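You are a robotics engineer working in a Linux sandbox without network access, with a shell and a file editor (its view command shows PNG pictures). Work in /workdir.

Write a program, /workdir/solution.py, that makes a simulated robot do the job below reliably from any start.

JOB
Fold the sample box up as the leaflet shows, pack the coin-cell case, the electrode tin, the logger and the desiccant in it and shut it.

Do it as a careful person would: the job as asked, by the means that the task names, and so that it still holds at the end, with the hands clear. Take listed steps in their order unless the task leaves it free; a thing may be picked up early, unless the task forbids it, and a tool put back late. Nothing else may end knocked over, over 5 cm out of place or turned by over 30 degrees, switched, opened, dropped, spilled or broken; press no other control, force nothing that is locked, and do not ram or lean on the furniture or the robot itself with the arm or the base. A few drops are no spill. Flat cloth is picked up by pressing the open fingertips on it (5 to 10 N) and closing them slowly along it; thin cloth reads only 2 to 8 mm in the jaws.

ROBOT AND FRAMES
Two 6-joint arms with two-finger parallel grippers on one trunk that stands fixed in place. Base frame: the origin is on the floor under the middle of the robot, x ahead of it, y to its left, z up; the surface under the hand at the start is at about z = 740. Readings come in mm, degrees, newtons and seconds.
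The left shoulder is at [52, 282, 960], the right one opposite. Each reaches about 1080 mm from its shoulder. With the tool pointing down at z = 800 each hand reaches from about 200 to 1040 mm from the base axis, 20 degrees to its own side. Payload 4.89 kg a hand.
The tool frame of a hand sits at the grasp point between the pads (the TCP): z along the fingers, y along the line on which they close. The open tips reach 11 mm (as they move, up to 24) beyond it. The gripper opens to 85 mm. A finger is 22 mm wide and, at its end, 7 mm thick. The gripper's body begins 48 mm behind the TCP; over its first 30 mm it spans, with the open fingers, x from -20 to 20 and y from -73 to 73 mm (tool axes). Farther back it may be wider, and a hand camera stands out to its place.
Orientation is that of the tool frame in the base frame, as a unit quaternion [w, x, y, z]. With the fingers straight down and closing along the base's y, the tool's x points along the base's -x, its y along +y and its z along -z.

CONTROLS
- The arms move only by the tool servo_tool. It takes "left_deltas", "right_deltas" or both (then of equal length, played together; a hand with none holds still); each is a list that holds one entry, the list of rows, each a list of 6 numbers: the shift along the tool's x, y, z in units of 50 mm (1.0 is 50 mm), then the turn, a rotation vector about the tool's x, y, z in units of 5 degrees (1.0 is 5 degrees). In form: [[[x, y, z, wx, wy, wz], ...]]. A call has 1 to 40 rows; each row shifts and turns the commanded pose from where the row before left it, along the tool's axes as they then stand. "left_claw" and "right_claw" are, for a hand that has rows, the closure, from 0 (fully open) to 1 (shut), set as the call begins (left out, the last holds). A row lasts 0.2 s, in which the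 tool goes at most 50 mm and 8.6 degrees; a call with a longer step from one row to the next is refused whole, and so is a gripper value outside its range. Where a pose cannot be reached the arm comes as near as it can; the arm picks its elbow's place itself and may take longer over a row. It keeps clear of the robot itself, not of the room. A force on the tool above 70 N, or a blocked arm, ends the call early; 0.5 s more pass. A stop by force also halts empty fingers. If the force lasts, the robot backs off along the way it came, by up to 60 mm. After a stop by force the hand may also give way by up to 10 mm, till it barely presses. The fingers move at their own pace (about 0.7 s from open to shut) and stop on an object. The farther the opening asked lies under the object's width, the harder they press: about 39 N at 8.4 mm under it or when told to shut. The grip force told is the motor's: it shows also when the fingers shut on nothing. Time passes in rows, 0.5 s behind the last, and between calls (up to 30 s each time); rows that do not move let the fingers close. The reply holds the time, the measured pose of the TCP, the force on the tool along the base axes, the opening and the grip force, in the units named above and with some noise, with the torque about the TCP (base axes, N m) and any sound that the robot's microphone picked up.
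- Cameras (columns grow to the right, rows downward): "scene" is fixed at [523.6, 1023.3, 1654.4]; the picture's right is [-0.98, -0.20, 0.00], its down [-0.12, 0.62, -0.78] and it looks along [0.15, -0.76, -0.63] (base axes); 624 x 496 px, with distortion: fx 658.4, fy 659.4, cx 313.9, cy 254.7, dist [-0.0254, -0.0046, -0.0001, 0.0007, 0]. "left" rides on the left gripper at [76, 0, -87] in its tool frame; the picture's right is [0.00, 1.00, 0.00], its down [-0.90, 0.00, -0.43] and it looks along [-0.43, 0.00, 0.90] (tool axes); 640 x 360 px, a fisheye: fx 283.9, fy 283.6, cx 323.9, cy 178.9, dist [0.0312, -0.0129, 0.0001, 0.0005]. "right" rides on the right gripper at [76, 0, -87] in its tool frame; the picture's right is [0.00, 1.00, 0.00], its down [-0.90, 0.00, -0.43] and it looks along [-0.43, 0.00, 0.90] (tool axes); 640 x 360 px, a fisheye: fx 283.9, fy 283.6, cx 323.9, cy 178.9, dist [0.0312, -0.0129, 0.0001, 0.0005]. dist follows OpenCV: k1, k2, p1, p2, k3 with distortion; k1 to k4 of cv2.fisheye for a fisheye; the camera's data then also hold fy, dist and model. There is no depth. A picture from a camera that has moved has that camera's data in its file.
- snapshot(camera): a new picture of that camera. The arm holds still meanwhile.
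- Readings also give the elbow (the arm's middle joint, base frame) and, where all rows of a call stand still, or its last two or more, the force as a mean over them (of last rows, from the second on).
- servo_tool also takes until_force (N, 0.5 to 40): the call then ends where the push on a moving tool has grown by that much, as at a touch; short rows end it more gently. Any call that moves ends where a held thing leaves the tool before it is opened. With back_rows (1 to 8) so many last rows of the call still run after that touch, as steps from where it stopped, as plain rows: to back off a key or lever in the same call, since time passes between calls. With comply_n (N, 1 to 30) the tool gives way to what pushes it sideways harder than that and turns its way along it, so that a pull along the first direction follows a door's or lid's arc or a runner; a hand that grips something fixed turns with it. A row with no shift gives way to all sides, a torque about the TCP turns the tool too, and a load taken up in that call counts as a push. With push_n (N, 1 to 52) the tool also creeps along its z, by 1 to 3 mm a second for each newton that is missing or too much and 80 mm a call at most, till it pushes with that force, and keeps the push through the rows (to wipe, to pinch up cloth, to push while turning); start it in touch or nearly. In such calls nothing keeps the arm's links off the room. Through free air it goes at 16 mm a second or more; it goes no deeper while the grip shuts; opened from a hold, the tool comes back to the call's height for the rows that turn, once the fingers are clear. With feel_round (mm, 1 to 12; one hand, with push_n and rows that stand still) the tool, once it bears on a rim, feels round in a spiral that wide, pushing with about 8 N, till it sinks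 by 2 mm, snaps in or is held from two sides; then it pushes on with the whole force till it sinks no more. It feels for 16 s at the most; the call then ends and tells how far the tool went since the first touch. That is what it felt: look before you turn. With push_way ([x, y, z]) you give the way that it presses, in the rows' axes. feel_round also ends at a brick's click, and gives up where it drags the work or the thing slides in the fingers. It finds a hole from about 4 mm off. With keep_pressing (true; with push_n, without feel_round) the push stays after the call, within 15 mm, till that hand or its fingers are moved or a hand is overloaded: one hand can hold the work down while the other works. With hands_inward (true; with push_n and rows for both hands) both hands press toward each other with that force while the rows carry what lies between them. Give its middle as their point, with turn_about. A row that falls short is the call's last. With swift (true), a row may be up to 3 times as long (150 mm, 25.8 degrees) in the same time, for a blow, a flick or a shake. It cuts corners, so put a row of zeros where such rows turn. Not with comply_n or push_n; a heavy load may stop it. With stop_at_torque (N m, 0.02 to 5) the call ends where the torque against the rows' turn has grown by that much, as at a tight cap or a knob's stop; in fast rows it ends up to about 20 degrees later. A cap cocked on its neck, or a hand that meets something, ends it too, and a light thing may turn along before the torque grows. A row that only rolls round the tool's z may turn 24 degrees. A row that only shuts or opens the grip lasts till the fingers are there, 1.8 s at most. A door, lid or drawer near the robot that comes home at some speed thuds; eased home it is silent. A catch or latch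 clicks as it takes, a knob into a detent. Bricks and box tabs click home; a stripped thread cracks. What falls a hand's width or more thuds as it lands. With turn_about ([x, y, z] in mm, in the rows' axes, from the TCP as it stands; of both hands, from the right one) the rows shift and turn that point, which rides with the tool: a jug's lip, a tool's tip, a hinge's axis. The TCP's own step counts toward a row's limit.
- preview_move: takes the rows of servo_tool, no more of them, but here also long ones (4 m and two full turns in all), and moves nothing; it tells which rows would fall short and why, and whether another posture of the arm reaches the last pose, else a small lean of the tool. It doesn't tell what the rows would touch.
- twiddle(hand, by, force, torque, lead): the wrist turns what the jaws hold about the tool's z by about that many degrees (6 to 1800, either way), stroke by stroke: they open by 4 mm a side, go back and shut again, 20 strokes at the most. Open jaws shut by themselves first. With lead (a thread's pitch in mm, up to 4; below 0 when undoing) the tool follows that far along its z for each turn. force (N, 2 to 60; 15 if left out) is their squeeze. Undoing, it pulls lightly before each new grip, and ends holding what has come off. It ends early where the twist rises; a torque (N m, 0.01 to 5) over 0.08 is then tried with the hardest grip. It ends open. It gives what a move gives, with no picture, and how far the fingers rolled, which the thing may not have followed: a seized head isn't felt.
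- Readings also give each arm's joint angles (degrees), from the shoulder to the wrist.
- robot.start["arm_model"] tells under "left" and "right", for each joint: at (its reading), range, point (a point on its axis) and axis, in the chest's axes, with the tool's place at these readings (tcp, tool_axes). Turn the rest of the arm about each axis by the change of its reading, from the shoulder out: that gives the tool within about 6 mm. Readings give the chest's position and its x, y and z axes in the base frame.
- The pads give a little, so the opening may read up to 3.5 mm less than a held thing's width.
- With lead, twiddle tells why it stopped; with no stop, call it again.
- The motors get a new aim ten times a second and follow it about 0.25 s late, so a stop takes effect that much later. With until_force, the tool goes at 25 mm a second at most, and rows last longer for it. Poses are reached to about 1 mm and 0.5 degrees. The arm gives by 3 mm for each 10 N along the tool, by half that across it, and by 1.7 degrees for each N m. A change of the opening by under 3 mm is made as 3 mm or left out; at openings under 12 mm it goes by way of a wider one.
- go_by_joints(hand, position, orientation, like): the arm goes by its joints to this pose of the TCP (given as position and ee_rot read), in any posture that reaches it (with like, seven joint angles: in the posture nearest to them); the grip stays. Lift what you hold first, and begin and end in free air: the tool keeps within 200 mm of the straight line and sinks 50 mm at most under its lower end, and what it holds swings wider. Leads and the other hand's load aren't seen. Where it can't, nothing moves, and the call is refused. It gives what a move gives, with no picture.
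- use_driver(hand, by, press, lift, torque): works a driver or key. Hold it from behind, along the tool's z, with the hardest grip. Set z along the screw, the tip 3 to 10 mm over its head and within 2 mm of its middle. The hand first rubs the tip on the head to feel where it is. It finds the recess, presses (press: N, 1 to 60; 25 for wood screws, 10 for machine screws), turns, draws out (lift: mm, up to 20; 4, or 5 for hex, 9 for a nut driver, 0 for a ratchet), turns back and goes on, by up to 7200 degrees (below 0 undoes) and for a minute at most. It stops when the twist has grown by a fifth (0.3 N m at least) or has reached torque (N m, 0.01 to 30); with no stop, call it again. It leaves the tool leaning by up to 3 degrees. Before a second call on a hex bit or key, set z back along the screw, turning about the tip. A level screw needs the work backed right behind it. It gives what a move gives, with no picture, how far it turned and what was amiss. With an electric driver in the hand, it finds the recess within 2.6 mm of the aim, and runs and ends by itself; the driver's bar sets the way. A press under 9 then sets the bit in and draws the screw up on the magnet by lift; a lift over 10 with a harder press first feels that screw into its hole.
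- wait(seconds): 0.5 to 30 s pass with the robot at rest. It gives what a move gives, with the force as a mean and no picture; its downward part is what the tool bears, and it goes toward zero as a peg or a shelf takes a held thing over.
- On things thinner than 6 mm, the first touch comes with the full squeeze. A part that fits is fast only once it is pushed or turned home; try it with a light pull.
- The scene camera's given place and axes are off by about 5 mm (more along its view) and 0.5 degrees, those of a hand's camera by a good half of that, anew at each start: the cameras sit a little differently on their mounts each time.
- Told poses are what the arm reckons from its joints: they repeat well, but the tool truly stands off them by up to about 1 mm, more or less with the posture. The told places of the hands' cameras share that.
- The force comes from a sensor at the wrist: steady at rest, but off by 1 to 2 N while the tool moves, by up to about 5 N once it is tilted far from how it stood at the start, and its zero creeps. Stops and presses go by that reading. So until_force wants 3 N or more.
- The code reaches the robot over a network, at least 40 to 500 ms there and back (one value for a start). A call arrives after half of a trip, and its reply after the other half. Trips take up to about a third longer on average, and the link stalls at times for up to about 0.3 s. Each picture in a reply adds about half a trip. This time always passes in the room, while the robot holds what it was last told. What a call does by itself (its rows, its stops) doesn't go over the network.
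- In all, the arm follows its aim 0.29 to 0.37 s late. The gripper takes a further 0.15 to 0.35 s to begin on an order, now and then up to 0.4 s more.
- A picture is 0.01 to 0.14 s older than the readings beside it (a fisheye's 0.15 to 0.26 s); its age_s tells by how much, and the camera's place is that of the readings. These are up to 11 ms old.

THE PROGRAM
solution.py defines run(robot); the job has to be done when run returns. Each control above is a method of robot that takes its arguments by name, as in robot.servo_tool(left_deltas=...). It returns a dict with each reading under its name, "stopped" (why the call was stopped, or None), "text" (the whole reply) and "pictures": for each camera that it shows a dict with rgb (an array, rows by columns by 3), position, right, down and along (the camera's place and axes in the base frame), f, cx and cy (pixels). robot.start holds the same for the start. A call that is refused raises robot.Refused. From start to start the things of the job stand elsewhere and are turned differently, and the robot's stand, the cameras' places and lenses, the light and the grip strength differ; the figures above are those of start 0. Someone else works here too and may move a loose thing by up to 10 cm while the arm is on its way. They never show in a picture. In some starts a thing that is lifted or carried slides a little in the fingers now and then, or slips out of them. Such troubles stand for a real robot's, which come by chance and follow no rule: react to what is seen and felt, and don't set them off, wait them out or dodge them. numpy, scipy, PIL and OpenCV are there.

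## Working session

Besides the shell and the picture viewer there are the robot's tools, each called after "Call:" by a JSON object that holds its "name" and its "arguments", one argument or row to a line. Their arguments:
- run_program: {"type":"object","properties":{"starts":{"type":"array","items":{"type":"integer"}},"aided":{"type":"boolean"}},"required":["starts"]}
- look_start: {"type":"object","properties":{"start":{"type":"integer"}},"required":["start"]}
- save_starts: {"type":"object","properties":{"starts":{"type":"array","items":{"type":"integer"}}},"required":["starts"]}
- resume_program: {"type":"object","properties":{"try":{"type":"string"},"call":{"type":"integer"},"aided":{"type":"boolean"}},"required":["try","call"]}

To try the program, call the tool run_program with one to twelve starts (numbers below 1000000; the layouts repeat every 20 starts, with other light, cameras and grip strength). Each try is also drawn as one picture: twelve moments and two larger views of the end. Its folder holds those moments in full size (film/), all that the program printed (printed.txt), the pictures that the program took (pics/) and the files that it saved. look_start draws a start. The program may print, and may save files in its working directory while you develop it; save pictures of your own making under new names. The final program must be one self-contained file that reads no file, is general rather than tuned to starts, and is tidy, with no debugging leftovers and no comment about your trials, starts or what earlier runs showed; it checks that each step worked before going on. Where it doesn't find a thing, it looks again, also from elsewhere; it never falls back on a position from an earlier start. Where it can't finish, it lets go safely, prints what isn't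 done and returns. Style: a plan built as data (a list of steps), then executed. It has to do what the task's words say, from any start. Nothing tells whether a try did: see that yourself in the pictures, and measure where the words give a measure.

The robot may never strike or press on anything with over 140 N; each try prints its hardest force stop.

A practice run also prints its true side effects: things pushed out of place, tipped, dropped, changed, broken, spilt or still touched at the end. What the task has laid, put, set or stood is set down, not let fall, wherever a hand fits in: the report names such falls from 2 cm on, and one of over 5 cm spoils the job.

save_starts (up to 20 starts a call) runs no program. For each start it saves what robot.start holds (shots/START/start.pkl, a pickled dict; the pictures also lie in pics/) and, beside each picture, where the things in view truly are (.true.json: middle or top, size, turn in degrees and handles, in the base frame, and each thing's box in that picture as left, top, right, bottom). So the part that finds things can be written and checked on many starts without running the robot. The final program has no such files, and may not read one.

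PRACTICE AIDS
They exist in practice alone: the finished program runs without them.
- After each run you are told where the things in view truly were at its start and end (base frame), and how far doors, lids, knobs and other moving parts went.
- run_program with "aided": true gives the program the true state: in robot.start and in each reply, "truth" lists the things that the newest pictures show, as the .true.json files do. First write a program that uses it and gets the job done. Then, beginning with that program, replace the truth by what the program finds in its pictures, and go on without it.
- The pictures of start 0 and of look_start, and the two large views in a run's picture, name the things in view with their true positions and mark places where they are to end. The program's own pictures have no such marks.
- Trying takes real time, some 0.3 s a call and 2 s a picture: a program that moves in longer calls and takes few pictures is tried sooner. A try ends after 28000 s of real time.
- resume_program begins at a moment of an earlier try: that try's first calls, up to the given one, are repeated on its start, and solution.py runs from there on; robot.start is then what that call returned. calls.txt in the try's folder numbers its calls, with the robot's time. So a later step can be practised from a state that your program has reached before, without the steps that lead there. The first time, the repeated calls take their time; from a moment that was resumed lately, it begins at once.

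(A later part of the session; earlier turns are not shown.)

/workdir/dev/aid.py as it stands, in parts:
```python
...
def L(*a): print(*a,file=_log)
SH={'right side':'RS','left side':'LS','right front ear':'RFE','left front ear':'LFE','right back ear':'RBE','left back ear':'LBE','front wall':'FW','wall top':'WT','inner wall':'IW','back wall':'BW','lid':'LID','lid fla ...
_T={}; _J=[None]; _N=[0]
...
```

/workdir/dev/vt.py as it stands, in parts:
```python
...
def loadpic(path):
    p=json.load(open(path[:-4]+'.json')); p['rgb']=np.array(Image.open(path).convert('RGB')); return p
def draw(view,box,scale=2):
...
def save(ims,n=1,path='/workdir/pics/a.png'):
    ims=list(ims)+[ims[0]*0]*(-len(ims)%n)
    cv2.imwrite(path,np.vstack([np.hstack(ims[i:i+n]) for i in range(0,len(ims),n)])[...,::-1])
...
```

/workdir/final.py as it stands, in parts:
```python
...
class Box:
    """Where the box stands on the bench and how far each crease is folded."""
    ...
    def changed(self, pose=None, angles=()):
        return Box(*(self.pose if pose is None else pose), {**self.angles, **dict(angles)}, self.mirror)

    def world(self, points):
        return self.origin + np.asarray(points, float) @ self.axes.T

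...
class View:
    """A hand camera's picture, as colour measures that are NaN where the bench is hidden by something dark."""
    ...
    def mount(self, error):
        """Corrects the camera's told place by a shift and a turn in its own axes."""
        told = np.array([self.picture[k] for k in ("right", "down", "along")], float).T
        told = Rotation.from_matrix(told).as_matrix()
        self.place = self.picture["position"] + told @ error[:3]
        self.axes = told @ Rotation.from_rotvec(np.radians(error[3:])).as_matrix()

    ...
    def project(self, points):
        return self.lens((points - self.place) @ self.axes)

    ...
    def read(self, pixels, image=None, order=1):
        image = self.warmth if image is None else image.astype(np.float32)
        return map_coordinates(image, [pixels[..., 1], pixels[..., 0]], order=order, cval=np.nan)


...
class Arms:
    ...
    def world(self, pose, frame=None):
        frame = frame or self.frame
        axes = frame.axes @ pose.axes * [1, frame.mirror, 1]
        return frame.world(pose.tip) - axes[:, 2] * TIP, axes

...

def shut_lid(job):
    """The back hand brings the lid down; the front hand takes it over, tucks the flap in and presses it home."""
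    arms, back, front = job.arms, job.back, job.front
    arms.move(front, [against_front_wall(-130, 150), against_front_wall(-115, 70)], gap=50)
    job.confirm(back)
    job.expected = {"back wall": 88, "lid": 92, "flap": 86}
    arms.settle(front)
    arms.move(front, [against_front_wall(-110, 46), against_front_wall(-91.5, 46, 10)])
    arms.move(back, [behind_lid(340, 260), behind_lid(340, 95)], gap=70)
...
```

View /workdir/runs/036_start30/film.png

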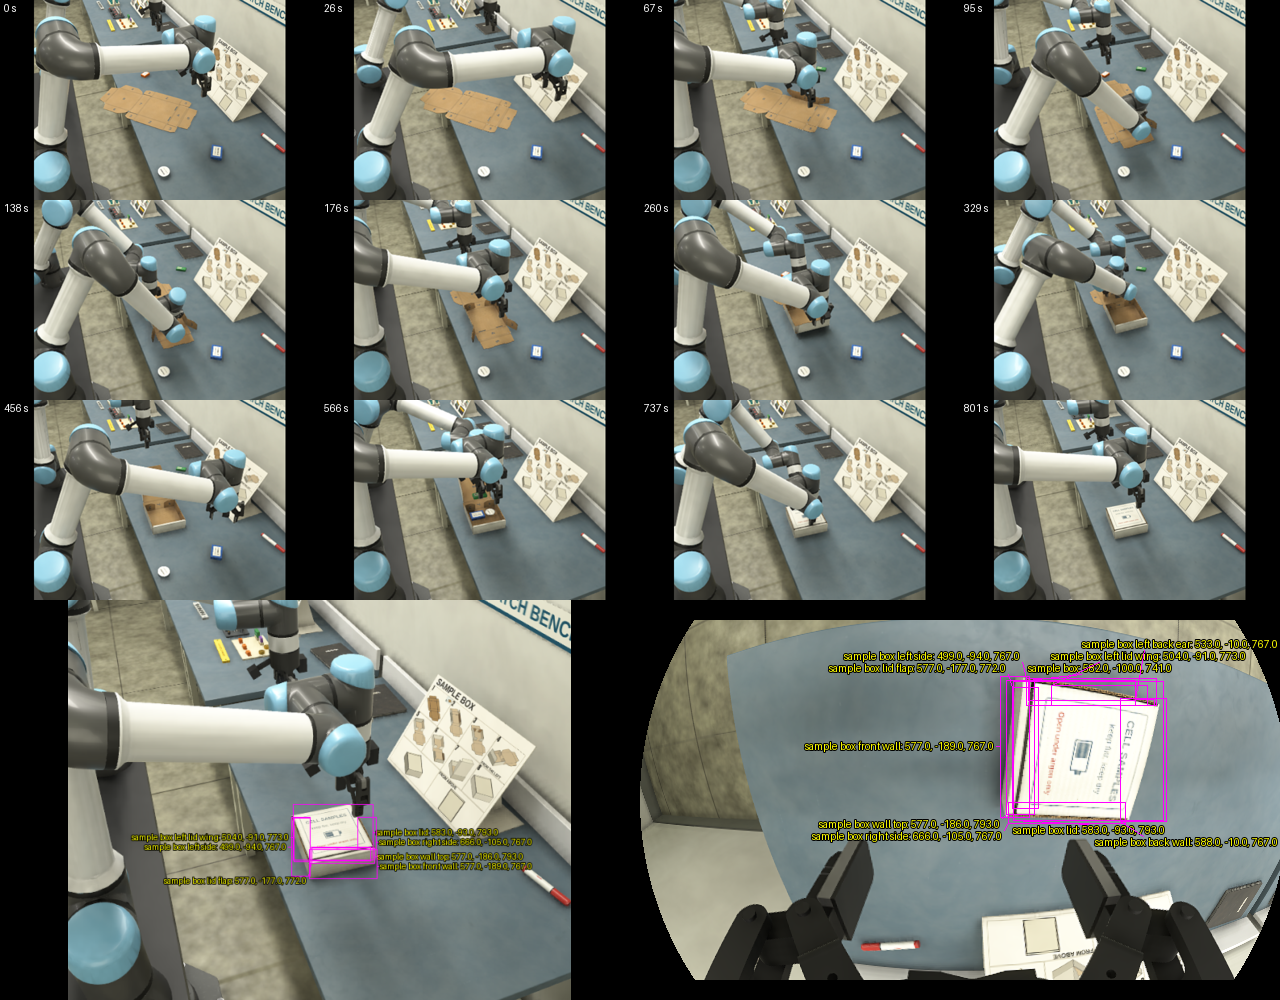

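```bash
cd /workdir; cat dev/vt.py; ls runs/036_start30/pics | tail -70 | grep png | tr '\n' ' '; sed -n '210,240p' runs/036_start30/calls.txt | cut -c1-70
```

```text
import json,pickle,time,sys,glob
from PIL import Image
src=''.join(open('/workdir/src/'+f).read() for f in ('a_base.py','b_vision.py','c_arms.py','d_job.py','e_folds.py','f_plan.py'))
exec(compile(src,'src','exec'))
np.set_printoptions(suppress=True,precision=2,linewidth=200)
def loadpic(path):
    p=json.load(open(path[:-4]+'.json')); p['rgb']=np.array(Image.open(path).convert('RGB')); return p
def draw(view,box,scale=2):
    im=cv2.resize(view.picture['rgb'],None,fx=scale,fy=scale,interpolation=cv2.INTER_CUBIC)
    bad=cv2.resize(np.isnan(view.warmth).astype(np.uint8),None,fx=scale,fy=scale)>0
    im[bad]=im[bad]//2+np.array([60,0,60],np.uint8)
    e=Edges(view,box,4); fr=box.frames(); px=view.project(e.points(fr)); er=e.errors(fr)
    for p,r,a in zip(px,er,e.across):
        q=(p+.5)*scale-.5; t=q-a*r*scale*5
        cv2.line(im,tuple((q*16).astype(int)),tuple((t*16).astype(int)),(255,0,0),1,cv2.LINE_AA,4); cv2.circle(im,tuple((q*16).astype(int)),12,(0,255,0),-1,8,4)
    return im
def save(ims,n=1,path='/workdir/pics/a.png'):
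    ims=list(ims)+[ims[0]*0]*(-len(ims)%n)
    cv2.imwrite(path,np.vstack([np.hstack(ims[i:i+n]) for i in range(0,len(ims),n)])[...,::-1])
def runviews(folder,gaps=None,refs=None,sel=None):
    refs={} if refs is None else refs; out=[]
    fs=sorted(f for f in glob.glob(folder+'/pics/*.png') if 'scene' not in f and not f.split('/')[-1].startswith('000'))
    for i,f in enumerate(fs):
        if sel is None or i in sel: out.append(View('left' if 'left' in f.split('/')[-1] else 'right',loadpic(f),gaps[i] if gaps else 85,refs))
    return out
P=json.load(open('/workdir/dev/trueposes.json'))
282_right.png 284_right.png 287_left.png 288_right.png 290_right.png 293_left.png 294_right.png 296_right.png 305_right.png 309_left.png 310_right.png 312_right.png 321_right.png 325_left.png 326_right.png 328_left.png 337_left.png 341_left.png 342_right.png 344_left.png 353_left.png 357_left.png 358_right.png 360_left.png 383_left.png 384_right.png 386_left.png 409_left.png 410_right.png 412_left.png 434_left.png 435_right.png 437_left.png 459_left.png 460_right.png 210 441.3 s servo_tool
211 441.4 s snapshot
212 441.7 s snapshot
213 445.3 s servo_tool
214 445.4 s snapshot
215 447.2 s servo_tool
216 450.1 s servo_tool
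217 450.2 s snapshot
218 450.5 s snapshot
219 453.7 s servo_tool
220 453.9 s snapshot
221 455.6 s servo_tool
222 458.3 s servo_tool
223 458.4 s snapshot
224 458.7 s snapshot
225 462.0 s servo_tool
226 462.1 s snapshot
227 463.9 s servo_tool
228 466.6 s servo_tool
229 466.7 s snapshot
230 467.0 s snapshot
231 470.2 s servo_tool
232 470.4 s snapshot
233 472.3 s servo_tool
234 474.9 s servo_tool
235 475.1 s snapshot
236 475.3 s snapshot
237 476.8 s servo_tool
238 478.0 s servo_tool
239 480.1 s servo_tool
240 480.2 s snapshot
```

```bash
cd /workdir; ls runs/036_start30/pics | tail -4; cat >> dev/vt.py <<'E'
def snaps(folder):
    calls=[int(l.split()[0]) for l in open(folder+'/calls.txt') if 'snapshot' in l]
    fs=sorted(f for f in glob.glob(folder+'/pics/*.png') if not f.split('/')[-1].startswith('000'))
    return dict(zip(calls,fs))
def state(folder,call):
    fs=sorted(glob.glob(folder+'/state*.pkl')); ns=[int(f[-7:-4]) for f in fs]
    f=[f for f,n in zip(fs,ns) if n<=call][-1] if call>=ns[0] else fs[0]
    mounts,refs,places,pose,angles,ex=pickle.load(open(f,'rb'))
    return mounts,refs,places,Box(*pose,angles),ex
def vw(folder,call,gap=85):
    mounts,refs,*_=state(folder,call); f=snaps(folder)[call]; h='left' if 'left' in f.split('/')[-1] else 'right'
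    v=View(h,loadpic(f),gap,refs); v.mount(mounts[h]); return v
def R(n,s): return '/workdir/runs/%03d_start%d'%(n,s)
E
cat > dev/w1.py <<'E'
exec(open('/workdir/dev/vt.py').read())
ims=[]
for s,c in ((30,214),(32,None),(33,None),(36,None)):
    f=R(36,s); sn=snaps(f); print(s,len(sn),[k for k in sn if k>190][:40])
E
python3 dev/w1.py; grep -E "^STEP pack|TROUBLE" runs/036_start3[1236]/log.txt | cut -c1-150
```

```text
459_left.json
459_left.png
460_right.json
460_right.png
30 101 [191, 192, 194, 206, 207, 211, 212, 214, 217, 218, 220, 223, 224, 226, 229, 230, 232, 235, 236, 240, 241, 243, 246, 247, 249, 252, 253, 255, 263, 267, 268, 270, 278, 282, 283, 285, 293, 297, 298, 300]
32 113 [192, 193, 195, 205, 206, 208, 220, 221, 225, 226, 228, 231, 232, 234, 237, 238, 240, 243, 244, 246, 249, 250, 254, 255, 257, 260, 261, 263, 266, 267, 269, 272, 273, 275, 278, 279, 283, 284, 286, 289]
33 132 [192, 193, 195, 205, 206, 208, 220, 221, 225, 226, 228, 236, 240, 241, 244, 245, 248, 249, 252, 253, 256, 257, 260, 261, 264, 265, 268, 269, 272, 273, 276, 277, 280, 281, 285, 286, 289, 290, 293, 294]
36 123 [191, 193, 205, 206, 210, 211, 213, 221, 225, 226, 229, 230, 233, 234, 237, 238, 241, 242, 245, 246, 249, 250, 253, 254, 257, 258, 261, 262, 265, 266, 270, 271, 274, 275, 278, 279, 282, 283, 286, 287]
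runs/036_start31/log.txt:  TROUBLE 197 Trouble('a pose is out of reach')
runs/036_start31/log.txt:STEP pack the coin-cell case 262
runs/036_start31/log.txt:  TROUBLE 268 Trouble('stopped in row 7 (right hand): the held thing left the tool; the commanded pose is now the measured on
runs/036_start31/log.txt:STEP pack the coin-cell case 273
runs/036_start31/log.txt:STEP pack the coin-cell case 288
runs/036_start31/log.txt:  TROUBLE 328 Trouble('the coin-cell case is not in sight')
runs/036_start31/log.txt:STEP pack the coin-cell case 333
runs/036_start31/log.txt:  TROUBLE 373 Trouble('the coin-cell case is not in sight')
runs/036_start32/log.txt:STEP pack the coin-cell case 226
runs/036_start32/log.txt:  TROUBLE 250 Trouble("the coin-cell case doesn't show from close by")
runs/036_start32/log.txt:STEP pack the coin-cell case 255
runs/036_start32/log.txt:  TROUBLE 279 Trouble("the coin-cell case doesn't show from close by")
runs/036_start32/log.txt:STEP pack the coin-cell case 284
runs/036_start32/log.txt:  TROUBLE 308 Trouble("the coin-cell case doesn't show from close by")
runs/036_start32/log.txt:STEP pack the coin-cell case 313
runs/036_start32/log.txt:  TROUBLE 337 Trouble("the coin-cell case doesn't show from close by")
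runs/036_start33/log.txt:STEP pack the coin-cell case 226
runs/036_start33/log.txt:STEP pack the coin-cell case 241
runs/036_start33/log.txt:  TROUBLE 281 Trouble('the coin-cell case is not in sight')
runs/036_start33/log.txt:STEP pack the coin-cell case 286
runs/036_start33/log.txt:  TROUBLE 336 Trouble('the coin-cell case is not in sight')
runs/036_start33/log.txt:STEP pack the coin-cell case 341
runs/036_start33/log.txt:  TROUBLE 381 Trouble('the coin-cell case is not in sight')
runs/036_start36/log.txt:STEP pack the coin-cell case 211
runs/036_start36/log.txt:STEP pack the coin-cell case 226
runs/036_start36/log.txt:  TROUBLE 266 Trouble('the coin-cell case is not in sight')
runs/036_start36/log.txt:STEP pack the coin-cell case 271
runs/036_start36/log.txt:  TROUBLE 311 Trouble('the coin-cell case is not in sight')
runs/036_start36/log.txt:STEP pack the coin-cell case 316
runs/036_start36/log.txt:  TROUBLE 356 Trouble('the coin-cell case is not in sight')
```

```bash
cd /workdir; cat > dev/w1.py <<'E'
exec(open('/workdir/dev/vt.py').read())
ims=[]
for s,c in ((30,214),(32,228),(33,236),(36,221),(36,225),(33,241)):
    v=vw(R(36,s),c); im=v.picture['rgb'].copy()
    m=(v.warmth<-0.3).astype(np.uint8); cs=cv2.findContours(m,cv2.RETR_LIST,cv2.CHAIN_APPROX_NONE)[0]; cv2.drawContours(im,cs,-1,(255,0,0),1)
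    n=np.isnan(v.warmth); im[n]=im[n]//2+np.array([60,0,60],np.uint8)
    ims.append(im)
save(ims,2)
E
python3 dev/w1.py
```

```text
(no output)
```

View /workdir/pics/a.png

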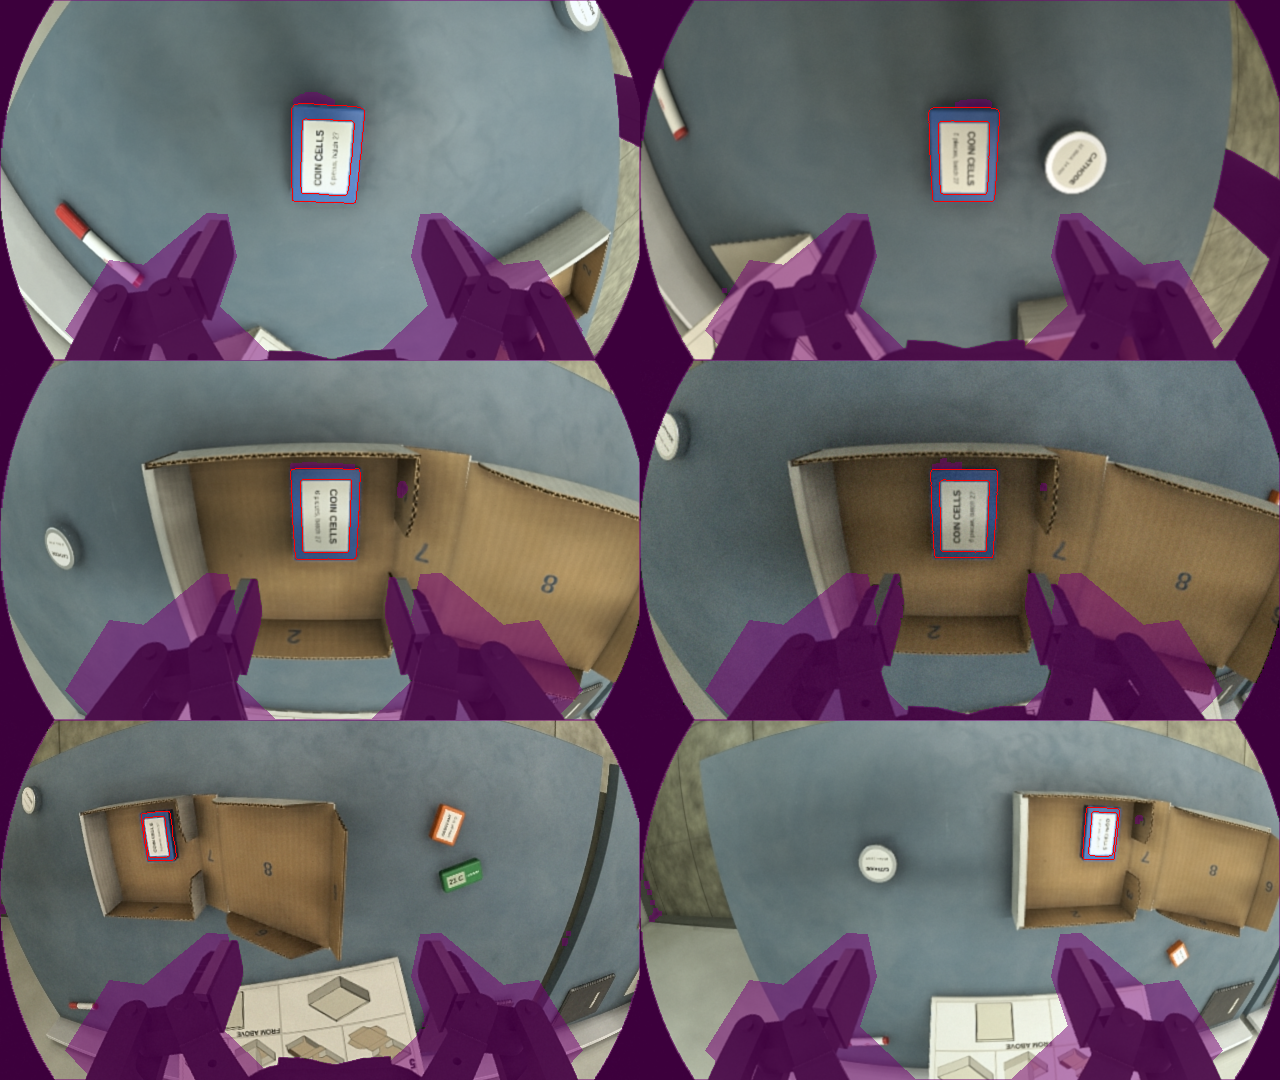

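```bash
cd /workdir; cat > dev/summ.py <<'E'
import sys,re,glob,numpy as np
for f in sorted(glob.glob('/workdir/runs/%s*'%sys.argv[1])):
    print('==',f.split('/')[-1]); last=None; step='';pose=None; out=[]; mins={}
    for l in open(f+'/log.txt'):
        l=l.rstrip()
        if l.startswith('STEP'):
            n=' '.join(l.split()[1:-1])
            if n==step: out.append('AGAIN '+l[5:])
            step=n
        elif 'TROUBLE' in l: out.append(l.strip()[:130]+' @'+step)
        elif l.startswith('  look'):
            m=re.match(r'  look (\d+) t(\d+) \[(.*?)\] q([\d.]+)(.*?)\| true( box\[(.*?)\] y(\S+))?(.*)',l)
            p=np.array(m[3].split(),float); o=''
            if pose is not None and (np.abs(p-pose)>(12,12,4)).any(): o+=' moved%s'%np.round(p-pose)
            pose=p
            if float(m[4])<0.8: o+=' q'+m[4]
            if m[7] and np.abs(np.array(m[7].split(),float)).max()>3: o+=' boxerr[%s]'%m[7]
            for k,a,b in re.findall(r'(\w+)=(-?\d+)/(-?\d+)',m[5]):
                if abs(int(a)-int(b))>4 and not(k=='BW' and int(b)>75 and int(a)<40) and k not in('WT','IW','flap'): o+=' %s=%s/%s'%(k,a,b)
            if o: out.append('look %s%s @%s'%(m[1],o,step))
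        elif 'confirm' in l and l.startswith('   confirm') and float(l.split('q')[-1])<0.6: out.append(l.strip()+' @'+step)
        elif l.startswith('   !') and not re.search('held thing left|as much as was asked|heard: click, click$',l): out.append(l.strip()[:170]+' @'+step)
        elif l.startswith('END'): out.append(l)
    for o in out: print('  ',o)
E
python3 dev/summ.py 036
```

```text
== 036_start30
   look 47 moved[  7. -76. -45.] @fold up the other side
   TROUBLE 236 Trouble("the coin-cell case doesn't show from close by") @pack the coin-cell case
   AGAIN pack the coin-cell case 241
   AGAIN shut the lid 338
   AGAIN shut the lid 362
   AGAIN shut the lid 386
   END 801.4
== 036_start31
   look 62 moved[ 41. -49. -27.] @fold up the other side
   ! 197  left hand out of reach, approached as far as the arm can: row 4 (row 4: the arm would meet the other arm; short by 18.0 mm and 0.0 degrees) @fold up the near wing
   TROUBLE 197 Trouble('a pose is out of reach') @fold up the near wing
   AGAIN fold up the near wing 202
   look 216 moved[-9.  0. -5.] @fold up the near wing
   AGAIN fold up the near wing 216
   TROUBLE 268 Trouble('stopped in row 7 (right hand): the held thing left the tool; the commanded pose is now the measured one') @pack the coin-cell case
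   AGAIN pack the coin-cell case 273
   AGAIN pack the coin-cell case 288
   TROUBLE 328 Trouble('the coin-cell case is not in sight') @pack the coin-cell case
   AGAIN pack the coin-cell case 333
   TROUBLE 373 Trouble('the coin-cell case is not in sight') @pack the coin-cell case
   END 736.9
== 036_start32
   look 62 moved[58. -9.  0.] @fold up the other side
   TROUBLE 250 Trouble("the coin-cell case doesn't show from close by") @pack the coin-cell case
   AGAIN pack the coin-cell case 255
   TROUBLE 279 Trouble("the coin-cell case doesn't show from close by") @pack the coin-cell case
   AGAIN pack the coin-cell case 284
   TROUBLE 308 Trouble("the coin-cell case doesn't show from close by") @pack the coin-cell case
   AGAIN pack the coin-cell case 313
   TROUBLE 337 Trouble("the coin-cell case doesn't show from close by") @pack the coin-cell case
   END 575.0
== 036_start33
   look 62 moved[-90. -27. -18.] @fold up the other side
   AGAIN pack the coin-cell case 241
   TROUBLE 281 Trouble('the coin-cell case is not in sight') @pack the coin-cell case
   AGAIN pack the coin-cell case 286
   TROUBLE 336 Trouble('the coin-cell case is not in sight') @pack the coin-cell case
   AGAIN pack the coin-cell case 341
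   TROUBLE 381 Trouble('the coin-cell case is not in sight') @pack the coin-cell case
   END 635.8
== 036_start36
   look 47 moved[  2. -27. -22.] @fold up the other side
   AGAIN pack the coin-cell case 226
   TROUBLE 266 Trouble('the coin-cell case is not in sight') @pack the coin-cell case
   AGAIN pack the coin-cell case 271
   TROUBLE 311 Trouble('the coin-cell case is not in sight') @pack the coin-cell case
   AGAIN pack the coin-cell case 316
   TROUBLE 356 Trouble('the coin-cell case is not in sight') @pack the coin-cell case
   END 597.6
```

```bash
cd /workdir; f=runs/036_start31/log.txt; awk '/STEP fold up the far wing/,/STEP fold up the flap/' $f | sed 's/ NFE=9.*NBE=..//; s/NBE=.. //g; s/FBE=.. //g; s/[NF]FE=.. //g; s/[NF]S=.. //g; s/IW=.. //; s/WT=.. //; s/FW=.. //' | cut -c1-150 | grep -v "held thing left"; awk '/STEP pack the coin-cell case 262/,/STEP pack the coin-cell case 288/' $f | cut -c1-110
```

```text
STEP fold up the far wing 165
   m166 hold_down:921 |r [-12.  212.9  91.1] e[0.  0.9 1.1] F[-0.5  0.7  1. ] g46 box[-1.2  1. ] y-0 
   confirm 167 q0.94
   m168 hold_down:924 |r [-11.1 210.9   3.3] e[ 0.9 -1.1 17.3] F[-5.5 -4.  34.1] g48 box[-1.2  1. ] y-0 
   m169 pry:955 |l [143.4 255.8  13.6] e[ 0.9 -0.3 -0.4] F[0.  0.1 0.1] g30 box[-0.2  1. ] y-0 
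   m170 pry:959 |l [133.1 257.3   1. ] e[6.6 1.3 2.5] F[19.2  1.9 -0.3] g30 box[-0.2  2. ] y1 FWG=2 
   m171 fold_wing:1063 |l [ 80.9 267.   28.7] e[ 1.3 -1.   0.4] F[ 6.  -2.6  0.1] g30 box[2.2 1.9] y1 FWG=110 
   m172 fold_wing:1064 |l [ 59.2 267.8  11.3] e[ 0.5 -0.2  1.7] F[ 1.7 -2.1  3.8] g0 box[2.2 1.9] y1 FWG=164 
   m173 fold_wing:1065 |l [115.8 268.2  90.7] e[-0.2  0.2  0.7] F[ 0.7  0.3 -0.3] g12 box[2.2 1.9] y1 FWG=96 
  look 179 t384 [700.9 -18.9   2.2] q0.97 FWG=95/96 | true box[-0.9  1. ] y-0 
STEP fold up the near wing 179
   m180 hover:759 |r [ 145.3 -195.4   99.5] e[-0.5  0.1 -0.5] F[0.4 0.2 0.4] g85 box[-0.9  1. ] y-0 FWG=96 
   m182 carry:783 |r [ 143.9 -196.6   29.9] e[ 0.2 -0.1 -0.1] F[0.3 0.4 0.6] g67 box[-0.9  1. ] y-0 FWG=96 
   m183 carry:784 |r [ 144.1 -196.5    4.4] e[ 0.4 -0.   0.4] F[ 0.3 -0.   0.5] g67 box[-0.9  1. ] y-0 FWG=96 
   m184 carry:786 |r [ 144.1 -196.5    4.7] e[ 0.4 -0.   0.7] F[0.4 0.3 0.8] g51 box[-0.9  1. ] y-0 FWG=96 
   m185 carry:793 |r [ 151.4 -223.1   30.6] e[0.9 0.  0.6] F[ 0.2  0.4 -0.2] g51 box[-0.9  1. ] y-0 FWG=96 
   m186 set_down:771 |r [ 151.1 -223.    26.3] e[0.6 0.1 0.3] F[0.7 0.3 0. ] g51 box[-0.9  1. ] y-0 FWG=96 
   ! 187 stopped in row 5 (right hand): the force on the tool changed by as much as was asked; the commanded pose now l
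   m187 set_down:773 |r [ 150.2 -223.6    4.9] e[0. 0. 0.] F[0.5 0.5 1.5] g51 box[-0.9  1. ] y-0 FWG=96 
   m188 set_down:774 |r [ 150.  -223.3  109.7] e[-0.2  0.3 -0.3] F[0.3 0.8 0. ] g58 box[-0.9  1. ] y-0 FWG=96 
  look 194 t412 [701.1 -19.    2.3] q0.97  | true box[-1.1  1.1] y-0 
   m195 slide_box:889 |l [ 84.1  30.8 100.1] e[0.5 0.8 0.1] F[0.  0.  0.2] g34 box[-1.1  1.1] y-0 
   confirm 196 q0.98
   ! 197  left hand out of reach, approached as far as the arm can: row 4 (row 4: the arm would meet the other arm; short by 18.0 mm and 0.0 degrees)
   m197 slide_box:892 |l [83.  29.5 48.9] e[0. 0. 0.] F[0.3 0.6 0.6] g34 box[-1.1  1.1] y-0 
  TROUBLE 197 Trouble('a pose is out of reach')
  look 202 t427 [700.9 -19.1   2.2] q0.97  | true box[-0.8  1.1] y-0 
STEP fold up the near wing 202
   m203 hold_down:921 |r [ 11.8 212.4  90.3] e[-0.2  0.4  0.3] F[-0.1  0.9  0.5] g46 box[-0.8  1.1] y-0 FWG=96 
   confirm 204 q0.96
   m205 hold_down:924 |r [ 13.3 211.8   3.3] e[ 1.3 -0.2 17.3] F[-4.2 -0.7 30.9] g48 box[-0.8  1.1] y-0 FWG=96 
   m206 pry:955 |l [-142.4  253.5   14.7] e[ 0.1 -0.5  0.7] F[0.2 0.2 0.7] g30 box[-0.8  1.1] y-0 FWG=96 
   m207 pry:959 |l [-133.5  253.8   -0.1] e[-7.  -0.1  1.4] F[-20.1   0.8  12.4] g30 box[0.2 1.1] y-0 FWG=96 
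   m208 fold_wing:1063 |l [-80.4 268.2  27. ] e[-0.8  0.2 -1.3] F[-2.9  0.2  0.9] g30 box[-4.8  2.3] y-5 NWG=83 FWG=96 
   m209 fold_wing:1064 |l [-58.  267.7  10.7] e[ 0.6 -0.3  1.1] F[-0.3 -1.5  8. ] g0 box[-5.8  2.3] y-5 NWG=152 FWG=96 
   m210 fold_wing:1065 |l [-115.5  268.4   88.1] e[ 0.5  0.4 -1.9] F[ 0.6 -0.1 -0.2] g12 box[-6.8  2.3] y-5 FWG=96 NWG=88 
  look 216 t461 [692.1 -19.   -2.5] q0.98 NWG=88/88 | true box[-1.2  2. ] y-1 
STEP fold up the near wing 216
   m217 hold_down:921 |r [ 11.9 212.4  90.3] e[-0.1  0.4  0.3] F[-0.2  0.9  0.8] g46 box[-1.2  2. ] y-1 FWG=96 NWG=88 
   confirm 218 q0.95
   m219 hold_down:924 |r [ 12.8 211.9   3.3] e[ 0.8 -0.1 17.3] F[-3.5 -1.6 30.9] g48 box[-1.2  2. ] y-1 FWG=96 NWG=88 
   m220 pry:955 |l [-143.3  253.7   14.9] e[-0.8 -0.2  0.9] F[0.4 0.2 0.4] g30 box[-1.2  2. ] y-1 NWG=87 FWG=96 
   m221 fold_wing:1063 |l [-80.3 268.7  27.5] e[-0.7  0.7 -0.8] F[-2.7 -0.8 -0.1] g30 box[-1.2  2. ] y-1 NWG=114 FWG=96 
   m222 fold_wing:1064 |l [-59.1 268.3  10.1] e[-0.5  0.3  0.5] F[-1.8 -1.5  3. ] g0 box[-1.2  2. ] y-1 NWG=167 FWG=96 
   m223 fold_wing:1065 |l [-115.5  268.8   89.3] e[ 0.5  0.8 -0.7] F[ 0.4 -0.2 -0.6] g12 box[-1.2  2. ] y-1 FWG=96 NWG=99 
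  look 229 t493 [690.2 -19.7  -2.4] q0.97 NWG=100/99 | true box[-1.3  1.6] y-1 
STEP fold up the flap 229
STEP pack the coin-cell case 262
   m263 hover:759 |r [ 180.7 -207.2   99.8] e[ 0.3 -0.  -0.2] F[0.4 0.5 0.3] g85 box[-1.1  1.2] y-1 flap=48 FF
   m265 carry:783 |r [ 179.5 -207.2   30.5] e[0.4 0.3 0.5] F[0.9 1.1 0.3] g67 box[-1.1  1.2] y-1 flap=48 FFE=9
   m266 carry:784 |r [ 179.1 -207.2    4.2] e[0.  0.3 0.2] F[0.9 0.6 0.3] g67 box[-1.1  1.2] y-1 flap=48 FFE=9
   m267 carry:786 |r [ 179.  -207.2    4.3] e[0.  0.3 0.3] F[0.7 0.4 0.6] g51 box[-1.1  1.2] y-1 flap=48 FFE=9
   ! 268 stopped in row 7 (right hand): the held thing left the tool; the commanded pose is now the measured o
   m268 carry:793 |r [ 126.6 -147.8   80.6] e[0. 0. 0.] F[0.2 0.7 0.4] g42 box[-1.1  1.2] y-1 FFE=90 WT=89 fla
  TROUBLE 268 Trouble('stopped in row 7 (right hand): the held thing left the tool; the commanded pose is now 
  look 273 t585 [690.1 -21.5  -2.5] q0.96  | true box[-1.2  1.5] y-1 NFE=90 WT=89 IW=90 FW=89 NS=90 NWG=99 fla
STEP pack the coin-cell case 273
   m274 hover:759 |r [ 170.  -185.6   99.9] e[-0.4  0.3 -0.1] F[0.5 0.9 0. ] g85 box[-1.2  1.5] y-1 flap=48 FF
   m276 carry:783 |r [ 168.4 -186.7   30. ] e[ 0.1 -0.3  0. ] F[ 0.6 -0.1  0.5] g67 box[-1.2  1.5] y-1 flap=48
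   m277 carry:784 |r [ 168.7 -186.7    4.5] e[ 0.3 -0.4  0.5] F[0.4 1.  0.8] g67 box[-1.2  1.5] y-1 flap=48 FF
   m278 carry:786 |r [ 168.6 -186.7    4.7] e[ 0.3 -0.3  0.7] F[0.6 0.8 1.5] g51 box[-1.2  1.5] y-1 flap=48 FF
   m279 carry:793 |r [-29.6  30.6  79.7] e[ 0.9  0.6 -0.3] F[ 0.6  0.3 -0.4] g51 box[-1.2  1.5] y-1 NS=90 NBE=
   m280 set_down:771 |r [-29.9  30.6  28.4] e[ 0.6  0.6 -0.4] F[0.5 0.5 0. ] g51 box[-1.2  1.5] y-1 NS=90 NBE=
   ! 281 stopped in row 5 (right hand): the force on the tool changed by as much as was asked; the commanded p
   m281 set_down:773 |r [-29.5  29.5   7.8] e[0. 0. 0.] F[0.6 0.4 0.7] g51 box[-1.2  1.5] y-1 NS=90 NBE=87 BW=
   m282 set_down:774 |r [-30.   30.2 109.9] e[-0.5  0.7 -0.1] F[ 0.8  0.5 -0.1] g58 box[-1.2  1.5] y-1 NS=90 N
  look 288 t614 [690.  -21.4  -2.5] q0.95  | true box[-1.   1.4] y-1 NFE=90 WT=89 IW=90 FW=89 NS=90 NWG=99 fla
     things off  no-coi
STEP pack the coin-cell case 288
```

```bash
cd /workdir; cat > dev/w2.py <<'E'
exec(open('/workdir/dev/vt.py').read())
f=R(36,30); m,r,pl,box,ex=state(f,338); print(box.pose,{k:round(v) for k,v in box.angles.items()})
ims=[]
for c in (337,338):
    v=vw(f,c); p=v.project(box.world((0,0,30))).astype(int)
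    for b in (box,box.changed(angles={'lid':92,'back wall':88,'flap':88})):
        im=draw(v,b,3); ims.append(im[max(0,p[1]-90)*3:][:540,max(0,p[0]-105)*3:][:,:630])
save(ims,2)
E
python3 dev/w2.py; awk '/STEP shut the lid 313/,/STEP shut the lid 338/' runs/036_start30/log.txt |  sed 's/NBE=.. //g; s/FBE=.. //g; s/[NF]FE=.. //g; s/[NF]S=.. //g; s/IW=.. //; s/WT=.. //; s/FW=.. //; s/shut_lid//' | cut -c1-190 | grep -v "held thing left"
```

```text
[583.6  -77.87  -3.85] {'base': 0, 'front wall': 90, 'wall top': 77, 'inner wall': 99, 'back wall': 87, 'lid': 88, 'flap': 68, 'far side': 92, 'far wing': 98, 'far tab': 0, 'far back ear': 89, 'far front ear': 87, 'near side': 90, 'near wing': 93, 'near tab': 0, 'near back ear': 90, 'near front ear': 89}
STEP shut the lid 313
   m314 :1138 |r [  -0.  -120.6   60. ] e[-0.   0.1 -0. ] F[ 0.9 -3.  -0.6] g50 box[0.  0.7] y-0 flap=48 NWG=92 
   confirm 315 q0.95
   m316 :1142 |r [  0.4 -97.5  36.1] e[ 0.4 -0.4 -0. ] F[ 0.7 -3.2 -1. ] g50 box[0.  0.7] y-0 flap=48 
   m317 :1143 |l [  0.2 367.8  61.8] e[ 0.2  0.4 -0.5] F[-0.1  0.6 -0.3] g70 box[0.  0.7] y-0 flap=48 NWG=92 
   m318 :1146 |l [  1.4 117.7 171.5] e[ 1.4 -0.1 -2.2] F[-0.4  1.4 -0.6] g70 box[ 0.1 -0.3] y-0 lid=8 flap=48 FWG=97 NWG=92 
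   m319 :1147 |l [ 0.8 55.9 93. ] e[ 0.8  0.2 -1.4] F[0.1 1.3 1.1] g70 box[ 0.1 -0.3] y-0 lid=40 BW=90 FWG=97 NWG=92 
   m320 :1148 |l [ 1.1 58.9 52.9] e[ 1.1  0.9 -1.5] F[0.8 2.3 0.8] g70 box[ 0.1 -1.3] y-0 BW=90 lid=66 flap=48 
   m321 :1150 |r [  0.1 -64.  128.5] e[ 0.1 -0.2  0.1] F[ 1.  -0.2  0.6] g60 box[ 0.1 -1.3] y-0 flap=48 BW=90 lid=66 FWG=97 NWG=92 
   m322 :1153 |r [ -0.2 -73.7 102.1] e[-0.2  0.1  0.2] F[ 0.2 -0.1  1.4] g60 |l [ 1.4 55.  52.2] e[ 1.4  0.5 -2.1] F[-0.2  0.8 -0.2] g70 box[ 1.3 -4.2] y-0 flap=48 BW=90 lid=67 FWG=96 NWG=92
   m323 :1155 |l [ 1.4 57.7 65.5] e[ 1.4 -0.1 -1.5] F[0.4 0.1 0.1] g70 box[ 1.3 -4.2] y-0 flap=48 BW=90 lid=67 FWG=96 NWG=92 
   m324 :1157 |r [  0.5 -58.5  92. ] e[ 0.5 -0.6  0.1] F[ 1.7 -2.3  1.1] g60 |l [ 1.3 57.  64.7] e[ 1.3  1.2 -2.3] F[ 0.2  2.2 -0.2] g70 box[ 1.3 -3.2] y-0 flap=63 BW=88 lid=71 
   m325 :1157 |r [ -0.1 -51.6  85.9] e[-0.1 -1.4 -0.1] F[ 1.2 -4.8  1.9] g60 |l [ 1.3 56.  64.8] e[ 1.3  1.2 -2.2] F[-1.   4.3 -0.2] g71 box[ 0.3 -4.3] y-0 flap=84 BW=89 lid=71 FWG=96 NWG=92
   m326 :1157 |r [  0.1 -46.5  81.7] e[ 0.1 -1.3  0.3] F[ 0.6 -5.6  3.4] g61 |l [ 1.5 55.7 64.7] e[ 1.5  1.9 -2.3] F[-1.5  6.3  2.3] g71 box[ 1.3 -4.2] y-0 flap=100 BW=88 lid=73 FWG=96 NWG=9
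   m328 :1159 |r [ -0.2 -48.4  59.9] e[-0.2 -0.3  0.3] F[ 0.7 -4.6  1. ] g60 box[ 0.3 -4.3] y-0 flap=102 BW=88 lid=82 
   m329 :1160 |r [  0.3 -61.9  65.7] e[0.3 0.7 0.7] F[ 0.5 -0.9  0.3] g60 box[ 0.6 -9.3] y-0 flap=92 BW=87 lid=84 
   m330 :1161 |r [  0.  -64.2  49.1] e[ 0.  -0.5  4.7] F[-1.3 -3.1 12.2] g62 box[ 0.6 -9.3] y-0 flap=88 BW=88 lid=92 
   m331 :1164 |l [  1.5 155.9 193.8] e[-0.1  0.2 -0.8] F[-0.3  0.6 -0.7] g70 box[ 0.6 -9.3] y-0 flap=88 lid=92 NWG=92 FWG=96 
   m333 :1165 |r [  0.1 -63.5 119.8] e[ 0.1  0.2 -0.2] F[ 0.6 -0.6 -0.5] g60 box[ 0.6 -9.3] y-0 lid=92 flap=88 NWG=92 FWG=96 
  look 338 t657 [583.6 -77.9  -3.8] q0.91 BW=87/88 lid=88/92 flap=68/88 | true box[ 0.4 -0.1] y-0 FWG=96 lid=92 flap=88 BW=88 NWG=92 
     things off coi[-0.3  8.3] ele[-0.7  9.1] log[-0.2 11.3] des[ 1.  10.8]
STEP shut the lid 338
```

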